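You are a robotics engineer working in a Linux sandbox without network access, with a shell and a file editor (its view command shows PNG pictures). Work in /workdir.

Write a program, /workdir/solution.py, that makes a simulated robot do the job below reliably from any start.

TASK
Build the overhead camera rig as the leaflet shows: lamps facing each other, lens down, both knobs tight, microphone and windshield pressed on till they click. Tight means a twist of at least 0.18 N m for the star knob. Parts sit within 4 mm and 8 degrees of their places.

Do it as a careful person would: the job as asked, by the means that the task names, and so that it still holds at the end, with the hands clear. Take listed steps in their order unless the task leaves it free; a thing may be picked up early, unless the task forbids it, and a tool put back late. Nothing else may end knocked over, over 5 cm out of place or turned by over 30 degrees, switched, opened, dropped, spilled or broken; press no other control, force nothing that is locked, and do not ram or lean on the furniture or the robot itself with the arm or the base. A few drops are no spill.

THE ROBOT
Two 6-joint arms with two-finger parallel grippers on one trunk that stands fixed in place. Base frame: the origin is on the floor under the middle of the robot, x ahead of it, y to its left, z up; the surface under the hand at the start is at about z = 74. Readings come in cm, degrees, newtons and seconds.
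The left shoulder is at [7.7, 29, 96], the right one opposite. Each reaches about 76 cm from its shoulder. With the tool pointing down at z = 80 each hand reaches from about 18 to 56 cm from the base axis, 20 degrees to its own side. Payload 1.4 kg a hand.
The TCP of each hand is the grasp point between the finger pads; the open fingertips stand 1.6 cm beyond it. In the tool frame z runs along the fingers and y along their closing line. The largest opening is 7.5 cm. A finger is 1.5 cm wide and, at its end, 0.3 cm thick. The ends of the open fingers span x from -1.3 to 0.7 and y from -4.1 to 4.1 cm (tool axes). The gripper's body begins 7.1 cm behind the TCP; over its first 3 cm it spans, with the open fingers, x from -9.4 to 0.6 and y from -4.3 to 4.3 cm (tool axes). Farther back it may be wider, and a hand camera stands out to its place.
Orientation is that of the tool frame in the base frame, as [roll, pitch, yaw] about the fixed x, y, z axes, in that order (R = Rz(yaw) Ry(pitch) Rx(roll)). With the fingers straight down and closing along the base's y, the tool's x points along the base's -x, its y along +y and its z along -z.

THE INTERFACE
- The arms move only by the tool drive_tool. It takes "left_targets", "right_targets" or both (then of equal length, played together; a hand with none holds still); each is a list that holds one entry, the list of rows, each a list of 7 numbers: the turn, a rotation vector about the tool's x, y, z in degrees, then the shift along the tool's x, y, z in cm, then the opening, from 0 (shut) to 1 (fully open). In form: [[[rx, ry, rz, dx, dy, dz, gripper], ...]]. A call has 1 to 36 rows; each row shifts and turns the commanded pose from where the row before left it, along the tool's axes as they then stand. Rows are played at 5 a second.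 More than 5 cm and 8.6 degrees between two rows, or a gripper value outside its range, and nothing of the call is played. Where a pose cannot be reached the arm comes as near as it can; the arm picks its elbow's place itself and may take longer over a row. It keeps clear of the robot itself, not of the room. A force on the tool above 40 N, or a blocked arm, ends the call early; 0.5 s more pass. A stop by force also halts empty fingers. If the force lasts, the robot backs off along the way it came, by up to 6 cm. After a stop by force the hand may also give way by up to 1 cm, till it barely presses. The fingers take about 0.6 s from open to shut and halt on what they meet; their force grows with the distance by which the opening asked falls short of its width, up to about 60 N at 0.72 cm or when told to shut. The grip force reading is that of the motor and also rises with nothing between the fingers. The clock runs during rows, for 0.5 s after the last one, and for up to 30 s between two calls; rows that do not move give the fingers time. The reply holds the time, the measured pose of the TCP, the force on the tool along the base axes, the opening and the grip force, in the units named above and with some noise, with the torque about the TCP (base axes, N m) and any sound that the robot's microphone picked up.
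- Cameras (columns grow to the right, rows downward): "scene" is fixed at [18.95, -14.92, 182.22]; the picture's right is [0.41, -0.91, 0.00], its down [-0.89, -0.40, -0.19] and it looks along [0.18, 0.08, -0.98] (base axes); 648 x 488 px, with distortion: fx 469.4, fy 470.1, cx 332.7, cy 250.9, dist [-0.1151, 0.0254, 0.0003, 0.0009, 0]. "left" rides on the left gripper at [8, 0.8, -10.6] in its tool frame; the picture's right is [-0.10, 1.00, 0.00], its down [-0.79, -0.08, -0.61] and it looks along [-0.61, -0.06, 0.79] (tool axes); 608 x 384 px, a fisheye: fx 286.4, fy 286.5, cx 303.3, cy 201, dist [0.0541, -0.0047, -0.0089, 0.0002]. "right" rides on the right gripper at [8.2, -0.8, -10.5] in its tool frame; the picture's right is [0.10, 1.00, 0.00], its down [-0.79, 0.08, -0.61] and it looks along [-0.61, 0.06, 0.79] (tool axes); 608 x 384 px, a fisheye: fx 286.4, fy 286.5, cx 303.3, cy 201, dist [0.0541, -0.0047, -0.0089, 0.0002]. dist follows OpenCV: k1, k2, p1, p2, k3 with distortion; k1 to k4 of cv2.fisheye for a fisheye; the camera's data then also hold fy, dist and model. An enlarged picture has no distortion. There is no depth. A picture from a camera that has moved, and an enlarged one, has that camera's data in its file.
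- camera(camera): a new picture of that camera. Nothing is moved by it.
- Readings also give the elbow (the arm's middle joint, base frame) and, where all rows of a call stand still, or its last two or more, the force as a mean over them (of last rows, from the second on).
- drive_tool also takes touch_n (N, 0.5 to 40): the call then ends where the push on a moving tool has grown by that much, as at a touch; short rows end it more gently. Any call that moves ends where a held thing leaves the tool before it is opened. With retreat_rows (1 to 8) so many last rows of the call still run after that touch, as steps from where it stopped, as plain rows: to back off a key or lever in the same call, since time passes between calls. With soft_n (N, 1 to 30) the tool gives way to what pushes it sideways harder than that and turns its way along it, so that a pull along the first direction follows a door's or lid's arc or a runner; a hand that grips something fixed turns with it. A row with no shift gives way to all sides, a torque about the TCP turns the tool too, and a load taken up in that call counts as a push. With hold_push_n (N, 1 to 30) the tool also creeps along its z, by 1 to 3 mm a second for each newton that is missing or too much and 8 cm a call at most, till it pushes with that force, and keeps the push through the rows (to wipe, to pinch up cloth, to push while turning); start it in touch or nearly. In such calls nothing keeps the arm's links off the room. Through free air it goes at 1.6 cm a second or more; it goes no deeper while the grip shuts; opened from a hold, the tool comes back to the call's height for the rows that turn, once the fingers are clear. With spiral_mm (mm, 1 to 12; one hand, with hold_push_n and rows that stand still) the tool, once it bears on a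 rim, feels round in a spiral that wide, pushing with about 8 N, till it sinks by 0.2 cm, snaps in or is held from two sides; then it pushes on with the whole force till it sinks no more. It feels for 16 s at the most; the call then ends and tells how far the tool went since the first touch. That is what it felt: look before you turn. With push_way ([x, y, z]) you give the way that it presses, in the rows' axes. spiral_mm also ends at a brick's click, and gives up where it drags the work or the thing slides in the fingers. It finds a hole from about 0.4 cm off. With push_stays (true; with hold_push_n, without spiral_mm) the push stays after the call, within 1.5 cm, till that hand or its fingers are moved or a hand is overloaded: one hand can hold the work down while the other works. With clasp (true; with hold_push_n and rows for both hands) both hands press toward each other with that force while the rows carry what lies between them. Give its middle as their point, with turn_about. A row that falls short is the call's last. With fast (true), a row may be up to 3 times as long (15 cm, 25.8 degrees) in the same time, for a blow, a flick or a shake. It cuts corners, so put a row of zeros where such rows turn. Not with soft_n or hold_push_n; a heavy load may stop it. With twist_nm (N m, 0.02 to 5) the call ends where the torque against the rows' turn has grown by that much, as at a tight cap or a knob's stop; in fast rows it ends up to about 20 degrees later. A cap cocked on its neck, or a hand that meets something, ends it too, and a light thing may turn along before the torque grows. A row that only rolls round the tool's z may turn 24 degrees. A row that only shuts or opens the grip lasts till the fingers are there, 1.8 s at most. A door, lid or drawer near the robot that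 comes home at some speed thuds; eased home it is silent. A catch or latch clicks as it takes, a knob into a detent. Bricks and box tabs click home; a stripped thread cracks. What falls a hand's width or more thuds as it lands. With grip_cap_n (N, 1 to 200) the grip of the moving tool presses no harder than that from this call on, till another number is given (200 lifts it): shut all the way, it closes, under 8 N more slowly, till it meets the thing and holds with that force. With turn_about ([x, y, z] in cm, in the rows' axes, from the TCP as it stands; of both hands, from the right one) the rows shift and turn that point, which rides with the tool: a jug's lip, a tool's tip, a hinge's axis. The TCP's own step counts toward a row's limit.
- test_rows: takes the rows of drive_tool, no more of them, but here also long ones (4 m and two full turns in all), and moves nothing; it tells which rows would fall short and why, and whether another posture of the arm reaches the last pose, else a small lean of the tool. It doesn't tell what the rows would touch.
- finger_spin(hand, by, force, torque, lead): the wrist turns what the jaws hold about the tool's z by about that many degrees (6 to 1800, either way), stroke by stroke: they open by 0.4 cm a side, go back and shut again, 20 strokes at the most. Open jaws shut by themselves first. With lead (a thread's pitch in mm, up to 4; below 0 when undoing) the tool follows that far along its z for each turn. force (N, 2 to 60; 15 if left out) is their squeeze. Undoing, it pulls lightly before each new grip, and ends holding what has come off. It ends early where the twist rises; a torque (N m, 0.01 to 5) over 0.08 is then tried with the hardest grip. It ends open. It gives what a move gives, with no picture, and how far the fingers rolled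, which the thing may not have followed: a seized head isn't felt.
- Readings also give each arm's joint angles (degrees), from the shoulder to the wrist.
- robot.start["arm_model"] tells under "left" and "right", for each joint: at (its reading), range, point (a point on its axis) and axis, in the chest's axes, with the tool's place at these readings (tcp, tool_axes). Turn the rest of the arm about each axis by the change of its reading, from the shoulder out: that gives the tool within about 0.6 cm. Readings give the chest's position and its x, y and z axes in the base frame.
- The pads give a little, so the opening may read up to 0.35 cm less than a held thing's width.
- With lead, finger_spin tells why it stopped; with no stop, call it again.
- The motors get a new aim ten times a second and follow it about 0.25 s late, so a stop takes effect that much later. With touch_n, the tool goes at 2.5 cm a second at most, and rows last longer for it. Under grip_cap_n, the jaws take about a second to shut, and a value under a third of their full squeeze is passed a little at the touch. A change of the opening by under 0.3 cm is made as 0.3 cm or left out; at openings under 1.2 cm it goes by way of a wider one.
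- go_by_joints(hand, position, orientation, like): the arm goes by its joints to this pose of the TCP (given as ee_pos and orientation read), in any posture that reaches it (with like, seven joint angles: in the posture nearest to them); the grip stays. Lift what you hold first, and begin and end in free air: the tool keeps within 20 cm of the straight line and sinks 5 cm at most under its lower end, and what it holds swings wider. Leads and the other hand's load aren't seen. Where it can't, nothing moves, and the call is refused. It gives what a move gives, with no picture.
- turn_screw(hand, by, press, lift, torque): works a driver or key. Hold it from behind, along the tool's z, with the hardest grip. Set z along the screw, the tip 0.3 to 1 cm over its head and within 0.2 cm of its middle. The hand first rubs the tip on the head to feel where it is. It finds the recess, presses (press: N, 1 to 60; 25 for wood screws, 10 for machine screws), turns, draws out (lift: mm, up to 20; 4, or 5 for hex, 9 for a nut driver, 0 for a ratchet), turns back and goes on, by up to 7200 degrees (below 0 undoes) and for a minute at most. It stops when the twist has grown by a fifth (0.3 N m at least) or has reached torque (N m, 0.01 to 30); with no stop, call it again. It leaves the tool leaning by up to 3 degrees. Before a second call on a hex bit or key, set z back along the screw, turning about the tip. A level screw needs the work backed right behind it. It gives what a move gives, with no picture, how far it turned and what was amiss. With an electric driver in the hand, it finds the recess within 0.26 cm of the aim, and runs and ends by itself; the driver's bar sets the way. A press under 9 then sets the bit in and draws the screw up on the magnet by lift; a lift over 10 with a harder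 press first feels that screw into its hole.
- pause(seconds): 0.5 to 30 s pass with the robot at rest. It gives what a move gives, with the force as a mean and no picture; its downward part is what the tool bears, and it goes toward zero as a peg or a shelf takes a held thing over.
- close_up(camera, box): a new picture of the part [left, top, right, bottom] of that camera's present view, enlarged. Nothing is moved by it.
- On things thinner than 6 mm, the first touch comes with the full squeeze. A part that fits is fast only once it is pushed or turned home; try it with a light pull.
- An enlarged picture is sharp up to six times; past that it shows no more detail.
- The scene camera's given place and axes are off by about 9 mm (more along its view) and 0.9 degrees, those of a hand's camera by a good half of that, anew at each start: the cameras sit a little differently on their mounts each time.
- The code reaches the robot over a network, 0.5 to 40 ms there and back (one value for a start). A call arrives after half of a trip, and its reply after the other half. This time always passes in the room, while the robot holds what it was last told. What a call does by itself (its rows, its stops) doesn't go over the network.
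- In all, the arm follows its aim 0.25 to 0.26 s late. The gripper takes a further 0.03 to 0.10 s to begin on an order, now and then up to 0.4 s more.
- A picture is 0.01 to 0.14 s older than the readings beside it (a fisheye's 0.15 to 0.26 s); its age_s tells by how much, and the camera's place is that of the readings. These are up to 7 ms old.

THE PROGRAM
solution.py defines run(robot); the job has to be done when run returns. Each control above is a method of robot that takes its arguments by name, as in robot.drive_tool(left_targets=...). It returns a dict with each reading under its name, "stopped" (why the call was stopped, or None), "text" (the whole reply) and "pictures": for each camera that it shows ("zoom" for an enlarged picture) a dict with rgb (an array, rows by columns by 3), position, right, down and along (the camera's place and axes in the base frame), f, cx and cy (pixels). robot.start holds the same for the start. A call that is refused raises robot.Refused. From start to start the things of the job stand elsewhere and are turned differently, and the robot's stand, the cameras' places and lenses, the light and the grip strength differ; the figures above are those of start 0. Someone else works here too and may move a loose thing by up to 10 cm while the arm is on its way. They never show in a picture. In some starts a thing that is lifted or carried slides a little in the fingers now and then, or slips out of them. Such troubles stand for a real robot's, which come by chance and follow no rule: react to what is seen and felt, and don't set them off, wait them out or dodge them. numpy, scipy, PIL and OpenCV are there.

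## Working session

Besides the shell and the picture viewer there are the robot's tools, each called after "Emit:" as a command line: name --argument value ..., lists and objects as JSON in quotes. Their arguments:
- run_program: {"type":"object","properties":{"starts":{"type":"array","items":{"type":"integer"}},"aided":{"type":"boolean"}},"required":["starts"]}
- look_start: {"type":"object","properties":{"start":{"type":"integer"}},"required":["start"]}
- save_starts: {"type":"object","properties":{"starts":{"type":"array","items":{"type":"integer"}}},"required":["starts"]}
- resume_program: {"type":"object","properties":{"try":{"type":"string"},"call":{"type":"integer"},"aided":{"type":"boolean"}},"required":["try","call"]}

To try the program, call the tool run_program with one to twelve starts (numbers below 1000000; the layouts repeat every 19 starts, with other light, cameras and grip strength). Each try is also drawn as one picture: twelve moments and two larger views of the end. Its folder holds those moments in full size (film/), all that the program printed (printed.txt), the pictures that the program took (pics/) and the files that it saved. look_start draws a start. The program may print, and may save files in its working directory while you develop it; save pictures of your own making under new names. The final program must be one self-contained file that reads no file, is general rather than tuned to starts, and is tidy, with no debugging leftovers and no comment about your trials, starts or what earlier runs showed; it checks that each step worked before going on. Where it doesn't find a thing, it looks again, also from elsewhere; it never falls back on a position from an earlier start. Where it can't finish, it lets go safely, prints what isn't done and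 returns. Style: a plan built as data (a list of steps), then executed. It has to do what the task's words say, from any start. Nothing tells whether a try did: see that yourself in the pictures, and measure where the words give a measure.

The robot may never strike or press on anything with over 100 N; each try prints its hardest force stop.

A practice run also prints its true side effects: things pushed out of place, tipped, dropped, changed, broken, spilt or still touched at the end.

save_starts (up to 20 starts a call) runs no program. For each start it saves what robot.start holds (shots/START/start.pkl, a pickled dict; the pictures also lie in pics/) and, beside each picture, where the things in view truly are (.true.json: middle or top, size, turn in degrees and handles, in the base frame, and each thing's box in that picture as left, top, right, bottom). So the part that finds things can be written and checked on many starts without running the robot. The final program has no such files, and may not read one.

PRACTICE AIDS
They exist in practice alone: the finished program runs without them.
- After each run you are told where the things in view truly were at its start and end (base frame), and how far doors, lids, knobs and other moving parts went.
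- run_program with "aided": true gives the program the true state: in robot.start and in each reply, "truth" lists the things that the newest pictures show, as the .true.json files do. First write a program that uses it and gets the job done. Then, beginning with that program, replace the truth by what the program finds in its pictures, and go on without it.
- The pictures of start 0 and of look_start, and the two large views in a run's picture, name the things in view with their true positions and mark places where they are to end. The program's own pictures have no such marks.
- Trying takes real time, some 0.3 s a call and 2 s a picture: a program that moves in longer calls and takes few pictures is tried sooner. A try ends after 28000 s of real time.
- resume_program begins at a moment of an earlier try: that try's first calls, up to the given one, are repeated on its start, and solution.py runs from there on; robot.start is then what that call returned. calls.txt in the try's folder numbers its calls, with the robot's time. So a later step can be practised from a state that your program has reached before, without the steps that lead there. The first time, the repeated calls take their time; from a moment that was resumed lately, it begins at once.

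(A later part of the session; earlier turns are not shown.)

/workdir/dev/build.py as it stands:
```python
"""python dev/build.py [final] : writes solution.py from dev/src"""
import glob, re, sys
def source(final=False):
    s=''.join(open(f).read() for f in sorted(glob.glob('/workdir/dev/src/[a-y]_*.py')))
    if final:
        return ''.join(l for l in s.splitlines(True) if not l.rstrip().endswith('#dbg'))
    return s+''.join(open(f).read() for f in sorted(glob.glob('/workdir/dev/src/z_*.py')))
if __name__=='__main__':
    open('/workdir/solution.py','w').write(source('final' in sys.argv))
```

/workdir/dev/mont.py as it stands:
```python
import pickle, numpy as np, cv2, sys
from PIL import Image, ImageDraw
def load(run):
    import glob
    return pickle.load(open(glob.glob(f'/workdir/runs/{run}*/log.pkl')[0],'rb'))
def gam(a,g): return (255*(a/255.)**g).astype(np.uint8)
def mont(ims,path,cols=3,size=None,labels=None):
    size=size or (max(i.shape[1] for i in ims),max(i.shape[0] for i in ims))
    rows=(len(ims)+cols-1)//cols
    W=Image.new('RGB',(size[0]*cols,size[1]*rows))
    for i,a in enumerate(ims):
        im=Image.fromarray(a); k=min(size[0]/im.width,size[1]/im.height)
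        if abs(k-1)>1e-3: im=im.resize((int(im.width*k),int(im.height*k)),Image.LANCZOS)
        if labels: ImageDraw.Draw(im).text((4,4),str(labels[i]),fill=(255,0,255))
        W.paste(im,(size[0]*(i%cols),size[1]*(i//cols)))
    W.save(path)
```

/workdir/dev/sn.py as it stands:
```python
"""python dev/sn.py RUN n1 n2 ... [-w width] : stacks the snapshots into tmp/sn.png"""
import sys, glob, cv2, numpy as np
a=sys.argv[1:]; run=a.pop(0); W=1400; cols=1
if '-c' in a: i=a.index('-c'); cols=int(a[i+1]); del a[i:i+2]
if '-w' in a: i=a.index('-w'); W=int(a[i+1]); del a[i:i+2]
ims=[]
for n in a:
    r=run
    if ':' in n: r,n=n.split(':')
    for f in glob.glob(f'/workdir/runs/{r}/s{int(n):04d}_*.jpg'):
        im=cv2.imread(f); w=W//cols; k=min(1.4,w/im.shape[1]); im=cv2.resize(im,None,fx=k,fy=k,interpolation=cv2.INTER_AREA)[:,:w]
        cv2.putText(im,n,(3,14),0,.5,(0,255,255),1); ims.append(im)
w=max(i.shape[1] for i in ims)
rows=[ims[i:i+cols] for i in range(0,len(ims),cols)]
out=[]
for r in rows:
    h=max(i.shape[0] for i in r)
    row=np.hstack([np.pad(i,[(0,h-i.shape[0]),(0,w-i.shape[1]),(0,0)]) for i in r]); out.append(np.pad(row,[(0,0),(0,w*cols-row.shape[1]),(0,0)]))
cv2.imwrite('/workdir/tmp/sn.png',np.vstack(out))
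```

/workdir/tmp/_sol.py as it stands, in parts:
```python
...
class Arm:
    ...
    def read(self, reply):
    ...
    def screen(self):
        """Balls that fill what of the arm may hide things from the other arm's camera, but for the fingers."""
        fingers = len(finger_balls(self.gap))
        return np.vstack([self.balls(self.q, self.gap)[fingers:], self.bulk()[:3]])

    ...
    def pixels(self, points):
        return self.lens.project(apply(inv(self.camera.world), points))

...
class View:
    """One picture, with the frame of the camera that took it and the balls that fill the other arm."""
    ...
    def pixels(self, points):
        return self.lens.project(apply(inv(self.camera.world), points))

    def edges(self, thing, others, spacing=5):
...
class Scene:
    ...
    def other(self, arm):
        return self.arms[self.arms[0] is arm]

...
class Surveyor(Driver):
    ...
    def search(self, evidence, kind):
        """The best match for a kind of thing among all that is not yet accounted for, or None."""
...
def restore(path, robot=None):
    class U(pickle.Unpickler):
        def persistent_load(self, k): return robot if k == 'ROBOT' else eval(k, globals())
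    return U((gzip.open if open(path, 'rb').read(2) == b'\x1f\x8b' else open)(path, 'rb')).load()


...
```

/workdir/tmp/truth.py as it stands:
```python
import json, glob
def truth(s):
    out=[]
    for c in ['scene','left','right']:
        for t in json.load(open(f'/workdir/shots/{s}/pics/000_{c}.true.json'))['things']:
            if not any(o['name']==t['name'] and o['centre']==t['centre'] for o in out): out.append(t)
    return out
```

View /workdir/tmp/sn.png

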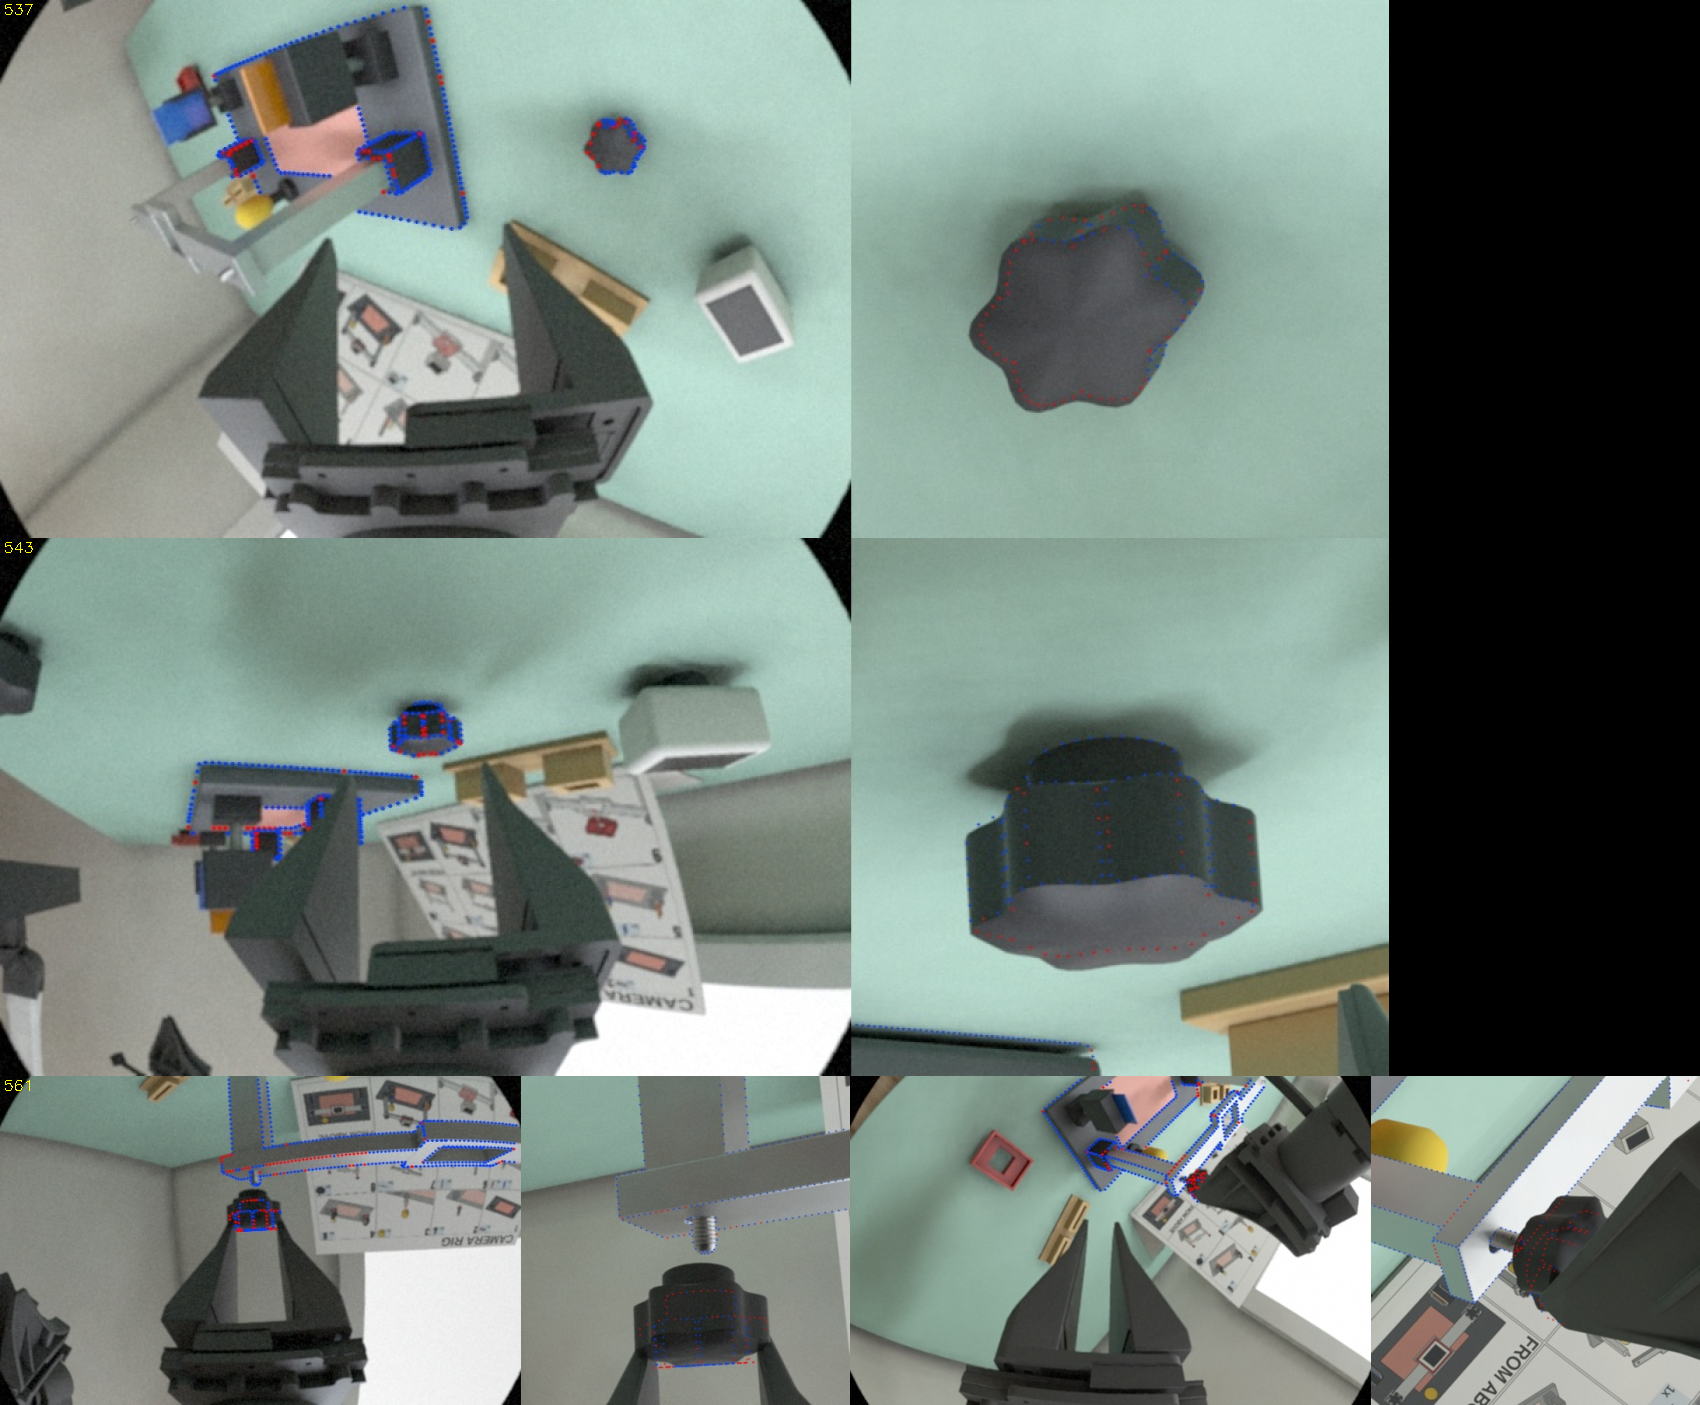

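```bash
cd /workdir && dev/st 029_start124 545 640 lookout | head -22; echo; dev/st 029_start128 570 680 lookout | head -24; cat dev/replay.py | head -60; head -c 600 runs/029_start117/calls.txt; ls runs/029_start117/pics | wc -l; ls runs/029_start117/pics | tail -4; python - <<'E'
import json
for t in json.load(open('/workdir/shots/0/pics/000_scene.true.json')) if False else []: pass
import sys; sys.path.insert(0,'/workdir/tmp')
from truth import truth
print([t for t in truth(0) if 'knob' in t['name']][0])
E
```

```text
545 measure cross bar [.91 .66 .7 .82] .87 moved [.07 .1 -.05 -.21 -.37 -.41] left [-.03 -.06 -.05 -.1 .1 .18] right [.12 -.06 .1 .07 .14 -.01]
545 seated [.08 -.09 .04 -.2 -.35 -.02]
545 == right knob
549 measure star knob [.61 .83] .46 moved [-.01 .16 .01 . -.01 .68] left [.06 -.04 .15 -.09 -.3 -.03]
551 measure star knob [.64 .83] .53 moved [.01 .07 .01 -.03 -.01 -.24] left [.04 -.01 .13 -.06 -.29 .06]
551 leg right 3.87 width 3.2 lean 14.97 15.0 hold [-.1 . 2.05] via None
556 measure star knob [.49 .7] .48 moved [-.14 -.18 .01 . -.02 -.52] right [.02 .02 .05 .14 .09 -.08]
558 measure star knob [.54 .69] .53 moved [-.15 -.18 .01 -. -.03 .52] right [. . .05 .13 .04 -.06]
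562 shut 2.7 for 3.2
563 best pose 1.58
569 measure star knob [.59 .77 .89 .88] .59 moved [-.38 .02 .33 1.13 -1.09 1.65] left [.03 .01 .18 .15 .04 -.06] right [-.07 -.01 -.07 .12 .35 .1]
574 measure star knob [.6 .77 .87 .85] .6 moved [.05 -.07 -.01 -1.65 -.8 -1.54] left [-.02 .06 .03 .08 -.03 -.14] right [-.02 -.17 -.03 .11 .13 .25]
574 line up .9 [-.08 -.07 1.6 .13 .01 -.04] [.03 -.26 .03 -1.58 -.85 -1.72]
579 measure star knob [.62 .76 .87 .85] .62 moved [-.01 -. -.02 -.09 .77 .] left [.01 .03 -.01 .07 -.04 -.04] right [-.02 .07 .03 -.03 .07 -.11]
579 line up .6 [-.05 -.04 1.26 -.04 .12 -.04] [-.03 .1 -.04 -.15 .66 .12]
584 at [.01 -.06 .69 -.48 -.09 .01] [-.1 .7 1.6]
588 measure star knob [.63 .78 .86 .86] .63 moved [. .04 -.03 .87 .01 .22] left [.01 .03 -.01 .03 . -.09] right [-. -.04 . -.01 .01 .06]
592 at [-.05 .08 .64 -.09 -.42 -.11] [-.1 -.5 2.5]
596 measure star knob [.58 .76 .87 .86] .58 moved [. .01 -. .35 .01 -.13] left [-.01 .01 .01 .03 .03 -.05] right [. -.06 -.01 -.02 .1 .05]
601 at [.08 -.02 .67 .02 .12 .03] [2.1 1.5 2.]
605 measure star knob [.62 .79 .88 .86] .62 moved [-. -. . .02 .1 .08] left [-.01 .01 .03 .04 . -.] right [-. .09 .02 -.12 -.05 -.12]
611 at [-.05 .05 .65 .05 -.15 .05] [2.1 . 3.]

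572 measure star knob [.59 .75 .89 .89] .57 moved [.06 -.01 -.24 -.57 1. -.27] left [. -.04 -.09 .02 .07 -.07] right [-.06 -.1 .01 -.04 .29 -.19]
577 measure star knob [.57 .76 .87 .89] .57 moved [.04 -.01 -.08 -1.11 -.24 -.15] left [. -.01 -.01 -.01 . .] right [-.02 -.02 -.1 . .1 -.09]
577 line up .9 [.06 .07 1.82 -.43 -.13 -.07] [.08 -.04 .02 -1.11 -.11 -.09]
582 measure star knob [.53 .77 .84 .9] .53 moved [.01 -.03 -.02 -.51 -.33 .6] left [. .02 -.02 .06 -. -.01] right [.07 .01 -.03 .12 .11 .13]
582 line up .6 [.05 .12 1.15 .74 -.13 .36] [-.09 -.02 .03 -.65 -.33 .45]
587 at [.03 -.15 .74 -.24 .05 .01] [4.3 1. 3.4]
591 at [-.01 -.01 .74 -.28 -.02 .23] [1.2 .6 .7]
595 at [-.04 -. .72 -.38 -.03 -.27] [.8 -.7 1.5]
600 at [-.04 -.05 .77 -.33 .05 .12] [2.4 1. 2.8]
606 measure star knob [.53 .78 .45 .89] .53 moved [-.02 .01 .02 -.26 .74 -.56] left [.02 -.01 .01 -.04 -.05 .05] right [.04 -.07 .09 .31 .01 .01]
611 measure star knob [.66 .79 .78 .84] .64 moved [.06 .06 -. 1.87 -1.59 .5] left [.42 -.01 .17 .07 -.31 -.4] right [.08 -.01 .34 -.07 -.68 .13]
611 line up .9 [.06 -.02 1.85 .1 .12 .19] [-.14 .06 -.4 .85 -1.68 -.44]
616 measure star knob [.69 .78 .77 .84] .58 moved [-.01 . .06 .13 -.44 .43] left [-.11 .11 -.02 .09 -.07 -.1] right [. -.01 -.03 -.33 -.02 .02]
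616 line up .6 [.19 .08 1.33 .37 -.45 .08] [-.22 -.03 .1 .64 -1.08 .36]
621 measure star knob [.67 .78 .77 .78] .6 moved [-.01 .01 .02 .51 .13 .23] left [-.05 .07 .09 .17 .07 .03] right [-.03 -.02 -.03 -.24 .07 -.01]
621 line up .6 [.16 .16 1.4 .23 -.64 .1] [-.16 -.1 .04 1.19 -.38 .46]
626 at [-.18 .06 1.47 -.25 .51 -.11] [1.3 .8 6.2]
632 at [-.01 -.03 1.42 -.24 .48 .09] [.6 . 7.1]
637 at [-.06 .13 1.26 -.55 .46 -.06] [-.6 -1.7 5.1]
641 at [-.08 -.02 1.06 -.17 .13 -.4] [-.9 -.8 3.2]
650 measure star knob [.72 .78 .67 .81] .61 moved [-.08 -.06 .2 -.77 -1.07 -.71] left [-.04 .16 -.13 .17 .01 -.35] right [-.07 .15 -.12 .38 .33 -.27]
650 line up .9 [.1 .02 1.92 -.22 -.41 .13] [.46 .16 .31 -1.35 .67 -.2]
655 measure star knob [.71 .79 .8 .77] .64 moved [.03 -.02 -.07 -.7 -.02 -.44] left [.15 .02 -.17 .03 -.19 -.14] right [-.06 -.06 -.03 -.03 -.05 -.13]
655 line up .6 [-.08 .08 1.57 -.21 -.05 -.15] [.06 -.08 -.04 -.64 -.18 -.26]
def replay(run):
    import glob
    st,L=pickle.load(open(glob.glob(f'/workdir/runs/{run}/log.pkl')[0],'rb'))
    d=Driver(type('R',(),dict(start=st)))
    return d,L
def boot(s):
    d,L=replay(f'*_start{s}'); A={a.name:a for a in d.arms}; V=[]; S=[]
    for n,tag,r,p in L:
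        for a in d.arms: a.read(r)
        a=A[n]; v=View(p,a)
        if a.mount_sighting is None or tag=='fingers':
            f=fit([v],[a.fingers],[],{a.camera:spread(a.camera,(.4,.3,.7),.4,a.camera.world)},(1.6,1,.6,.3,.1) if tag=='wide' else (.2,.1,.05))
            a.mount_sighting=a.camera.T,np.linalg.inv(f.information[a.camera]+1e-3*np.eye(6))+np.diag([.03]*3+[.1]*3)**2
        if tag=='wide':
            v.freeze(); v.classes=classify(v,d.arms); T=spot_rig(v); V.append(v)
            if T is not None:
                rig=Thing(BASE,T); f=fit([v],[rig],[],{v.camera:spread(v.camera,2,3)},(.2,.1))
                S.append((v,T,np.linalg.inv(f.information[v.camera]+1e-3*np.eye(6))))
    rig=[t for t in true_things(s%19) if t.kind is BASE][0]
    for v,T,c in S: v.arm.sightings.append((v.q,rig.T@inv(T)@v.camera.T,c))
    for a in d.arms: a.learn()
    for v in V:
        a=v.arm; v.camera.T=a.camera_pose(v.q,a.errors); J=a.camera_jacobian(v.q)
        fit([v],[rig],[],{v.camera:J@a.doubt@J.T+np.diag(a.STRAY**2)},(.5,.2,.1))
    return d,V,rig
1 2.2 s drive_tool
2 4.2 s drive_tool
3 5.7 s drive_tool
4 5.8 s camera
5 5.9 s close_up
6 5.9 s camera
7 8.6 s drive_tool
8 8.7 s camera
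9 10.6 s drive_tool
10 10.6 s camera
11 10.8 s close_up
12 13.0 s drive_tool
13 13.0 s camera
14 13.2 s close_up
15 14.8 s drive_tool
16 14.9 s camera
17 15.1 s close_up
18 16.7 s drive_tool
19 16.7 s camera
20 16.9 s close_up
21 18.9 s drive_tool
22 19.0 s camera
23 19.2 s close_up
24 21.6 s drive_tool
25 21.6 s camera
26 21.8 s close_up
27 23.8 s drive_tool
28 23.9 s camera
29 24.1 s close_up
30 25.7 s drive_tool
31 25.7 s camera
32 25.8 s close_up
33 25.9866
966_zoom.json
966_zoom.png
998_left.json
998_left.png
{'name': 'star knob', 'centre': [41.3, 12.7, 75.0], 'size': [3.2, 2.8, 2.0], 'yaw': 179.0, 'tilt': 0, 'foot_top_z': [74.0, 76.0], 'box': [251, 194, 264, 209]}
```

```bash
cd /workdir && python dev/sn.py 029_start124 574 588 -c 1 -w 1700 && cp tmp/sn.png tmp/a.png && python dev/sn.py 029_start128 577 606 611 -c 1 -w 1700 && python -c "
import cv2,numpy as np
cv2.imwrite('tmp/sn.png',np.vstack([cv2.imread('tmp/a.png'),cv2.imread('tmp/sn.png')]))"; dev/st 029_start124 611 1014 "measure|lookout" | grep -v "line up" | awk 'NR%3==0' | cut -c1-80
```

```text
639 at [-.02 -.06 .73 -.14 -.28 .12] [3.4 .7 4.6]
677 at [.03 -.02 .99 -.48 -.45 -.01] [2. -1.5 4.]
693 at [.04 .12 .81 -.02 -.23 -.25] [3.7 -.1 4.2]
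738 at [.12 .06 .66 -.09 -.79 .02] [4.4 . 2.3]
753 >> right hand out of reach, approached as far as the arm can: row 1 (row 1: 
777 >> right hand out of reach, approached as far as the arm can: row 1 (row 1: 
786 >> right hand out of reach, approached as far as the arm can: row 1 (row 1: 
793 >> right hand out of reach, approached as far as the arm can: row 1 (row 1: 
800 >> right hand out of reach, approached as far as the arm can: row 1 (row 1: 
822 at [.08 -.1 .84 -.3 -.88 -.18] [3. .6 3.8]
845 at [.08 -.04 .8 .04 -.06 .2] [3.2 .4 3.5]
874 at [.22 -.11 .82 -.15 -.23 .21] [4.5 .1 5.4]
900 at [.01 .04 .91 -.04 -.23 .05] [3.3 . 4.9]
924 >> right hand out of reach, approached as far as the arm can: row 1 (row 1: 
952 at [.13 -.06 .84 -.29 -.45 -.04] [3.1 .2 3.9]
986 at [-.17 -.1 .77 .1 .21 -.14] [3.2 .1 3.2]
993 at [.34 .16 .86 -.2 -.61 -.14] [-3.8 -.5 -.9]
999 at [-.44 -.07 .9 .07 .44 -.23] [3.6 .9 4.4]
1005 >> right hand out of reach, approached as far as the arm can: row 1 (row 1:
1012 MISHAP the star knob does not go into its seat
1014 MISHAP the star knob cannot be put there as it is held
```

View /workdir/tmp/sn.png

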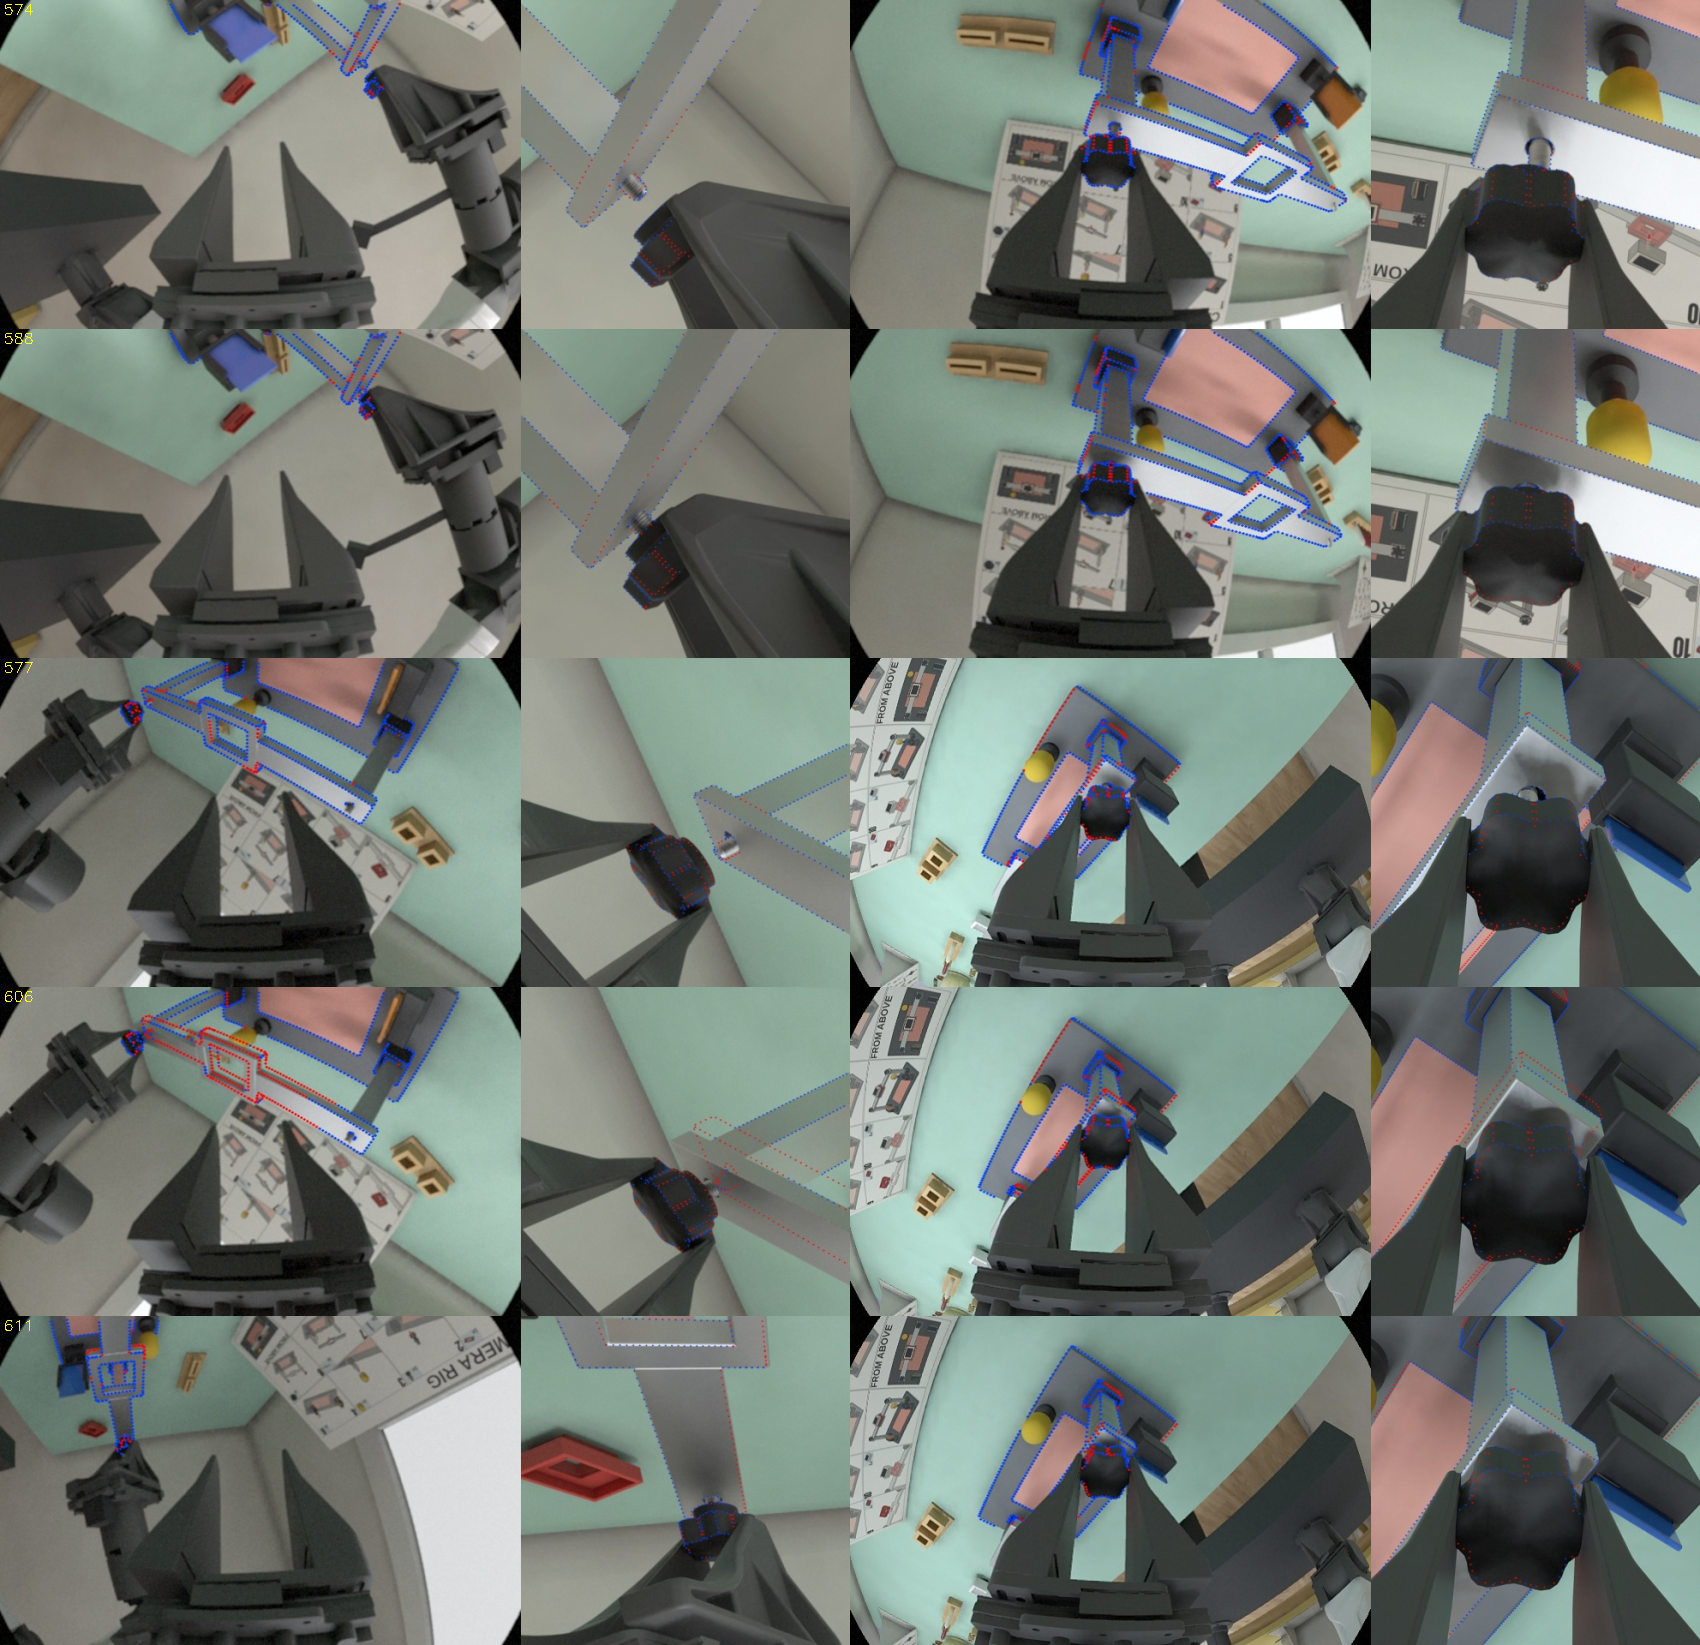

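```bash
cd /workdir && export OMP_NUM_THREADS=1 && cat dev/shapefit.py; ls runs/029_start124/pics | grep -E "^56[5-9]"; cat runs/029_start124/pics/569_zoom.json; cat > dev/bed.py <<'E'
"""Testbed: checkpoints taken at a seat, with the pictures that were taken just before."""
exec(open('/workdir/dev/lib.py').read())
import re
def picture(run,n):
    f=glob.glob(f'/workdir/runs/{run}/pics/{n:03d}_*.json')
    if len(f)!=1: return None
    p=json.load(open(f[0])); p['rgb']=cv2.imread(f[0][:-4]+'png')[...,::-1]; p['name']=f[0].split('_')[-1][:-5]; return p
def views_before(b,run,n):
    P=[]
    calls=[l.split() for l in open(f'/workdir/runs/{run}/calls.txt')]
    while calls[n-1][3] in('camera','close_up'):
        p=picture(run,n); P.insert(0,p); n-=1
        if p['name']=='left': break
    V=[]
    for p in P:
        if p['name']!='zoom': arm=b.arms[p['name']=='right']
        V.append(View(p,arm,b.scene.other(arm).screen()))
    return V
def cases(prefix,what):
    for d in sorted(glob.glob(f'/workdir/runs/{prefix}*')):
        run=d.split('/')[-1]; L=open(d+'/log.txt').read()
        for n,name in re.findall(r'\[(\d+) \d+s\] +measure ([a-z ]+) \[.*\n.*lash.*\n.*checkpoint',L):
            if re.search(what,name) and os.path.exists(f'{d}/cp_{n}.pkl'):
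                b,_,_,(arm,seat,guides)=restore(f'{d}/cp_{n}.pkl')
                for t in b.scene.things: t.shape=t.kind.shape
                b.scene.clutter=None
                yield f'{run[9:]}:{n}',b,arm,seat,guides,views_before(b,run,int(n))
E
cat > tmp/u3.py <<'E'
exec(open('/workdir/dev/bed.py').read())
ims=[]
for name,b,arm,seat,guides,V in cases('029','knob'):
    for v in V:
        if v.lens.fisheye is None and v.arm is not arm:
            c=v.pixels(arm.held.middle); s=v.edges(arm.held,[]).scale*2.3
            M=np.array([[140/s,0,140-c[0]*140/s],[0,140/s,140-c[1]*140/s]]); im=cv2.warpAffine((255*(v.rgb/255)**.55).astype(np.uint8),M,(280,280))
            cv2.putText(im,name,(2,14),0,.5,(255,255,0)); ims.append(im)
ims=ims[:18]
cv2.imwrite('tmp/a.png',np.vstack([np.hstack(ims[i:i+6]) for i in range(0,18,6)])[...,::-1])
E
python tmp/u3.py
```

```text
def shapefit(jobs, par, names, build, reaches=(.2,.1,.05,.05,.05), sigma=.15):
    """jobs: (views, things, others, priors); frames in priors are private to the job. build(par)->{key: Shape}; things have .key"""
    starts=[{f:f.T for f in j[3]} for j in jobs]
    for reach in reaches:
        S=build(par); dS=[{k:(v.corners-S[k].corners)/1e-3 for k,v in build({**par,n:par[n]+1e-3}).items()} for n in names]
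        Hs=np.eye(len(names))/sigma**2; bs=np.zeros(len(names)); keep=[]; res=[]
        for (views,things,others,priors),st in zip(jobs,starts):
            for t in list(things)+list(others):
                if hasattr(t,'key'): t.shape=S[t.key]
            frames=list(priors); n=6*len(frames)
            P=linalg.block_diag(*[np.linalg.inv(priors[f]) for f in frames])
            H=np.zeros((n+len(names),)*2); b=np.zeros(len(H))
            for v in views:
                for t in things:
                    e=v.edges(t,[*things,*others])
                    if not e: continue
                    e.match(reach); r=e.misses(); J=e.jacobian(frames); Js=np.zeros((len(r),len(names)))
                    if hasattr(t,'key'):
                        A,B=t.shape.corners[t.shape.edges[:,0]],t.shape.corners[t.shape.edges[:,1]]
                        u=np.clip(((e.points[:,None]-A)*(B-A)).sum(2)/((B-A)**2).sum(1),0,1); k=length(A+u[...,None]*(B-A)-e.points[:,None]).argmin(1); u=u[np.arange(len(k)),k][:,None]
                        for i,d in enumerate(dS):
                            dp=d[t.key][t.shape.edges[k,0]]*(1-u)+d[t.key][t.shape.edges[k,1]]*u
                            Js[:,i]=((v.pixels(apply(t.world,e.points+dp*1e-3))-v.pixels(apply(t.world,e.points)))*e.normals).sum(1)*1e3
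                    J=np.c_[J,Js]; w=e.weight/(1+(r/max(.35*e.width,1.5*e.noise))**2)**2/e.noise**2*min(1,150/len(r))
                    H+=J.T@(J*w[:,None]); b+=J.T@(r*w); res+=list(np.abs(r[e.weight>.3])/e.scale)
            H[:n,:n]+=P; b[:n]-=P@np.concatenate([delta(st[f],f.T) for f in frames])
            Ai=np.linalg.inv(H[:n,:n]); Hs+=H[n:,n:]-H[n:,:n]@Ai@H[:n,n:]; bs+=b[n:]-H[n:,:n]@Ai@b[:n]; keep.append((frames,Ai,H[:n,n:],b[:n]))
        d=np.linalg.solve(Hs,bs)
        for i,nm in enumerate(names): par[nm]+=d[i]
        for frames,Ai,Hc,b in keep:
            for f,x in zip(frames,(Ai@(b-Hc@d)).reshape(-1,6)): f.T=f.T@motion(x)
    S=build(par)
    for j in jobs:
        for t in list(j[1])+list(j[2]):
            if hasattr(t,'key'): t.shape=S[t.key]
    print('median miss cm',round(float(np.median(res)),4),' '.join(f'{n}={par[n]:.3f}({s:.3f})' for n,s in zip(names,np.sqrt(np.diag(np.linalg.inv(Hs))))))
565_zoom.json
565_zoom.pngcat: runs/029_start124/pics/569_zoom.json: No such file or directory
Traceback (most recent call last):
  File "/workdir/tmp/u3.py", line 3, in <module>
    for name,b,arm,seat,guides,V in cases('029','knob'):
                                    ~~~~~^^^^^^^^^^^^^^
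  File "<string>", line 27, in cases
  File "<string>", line 13, in views_before
TypeError: 'NoneType' object is not subscriptable
```

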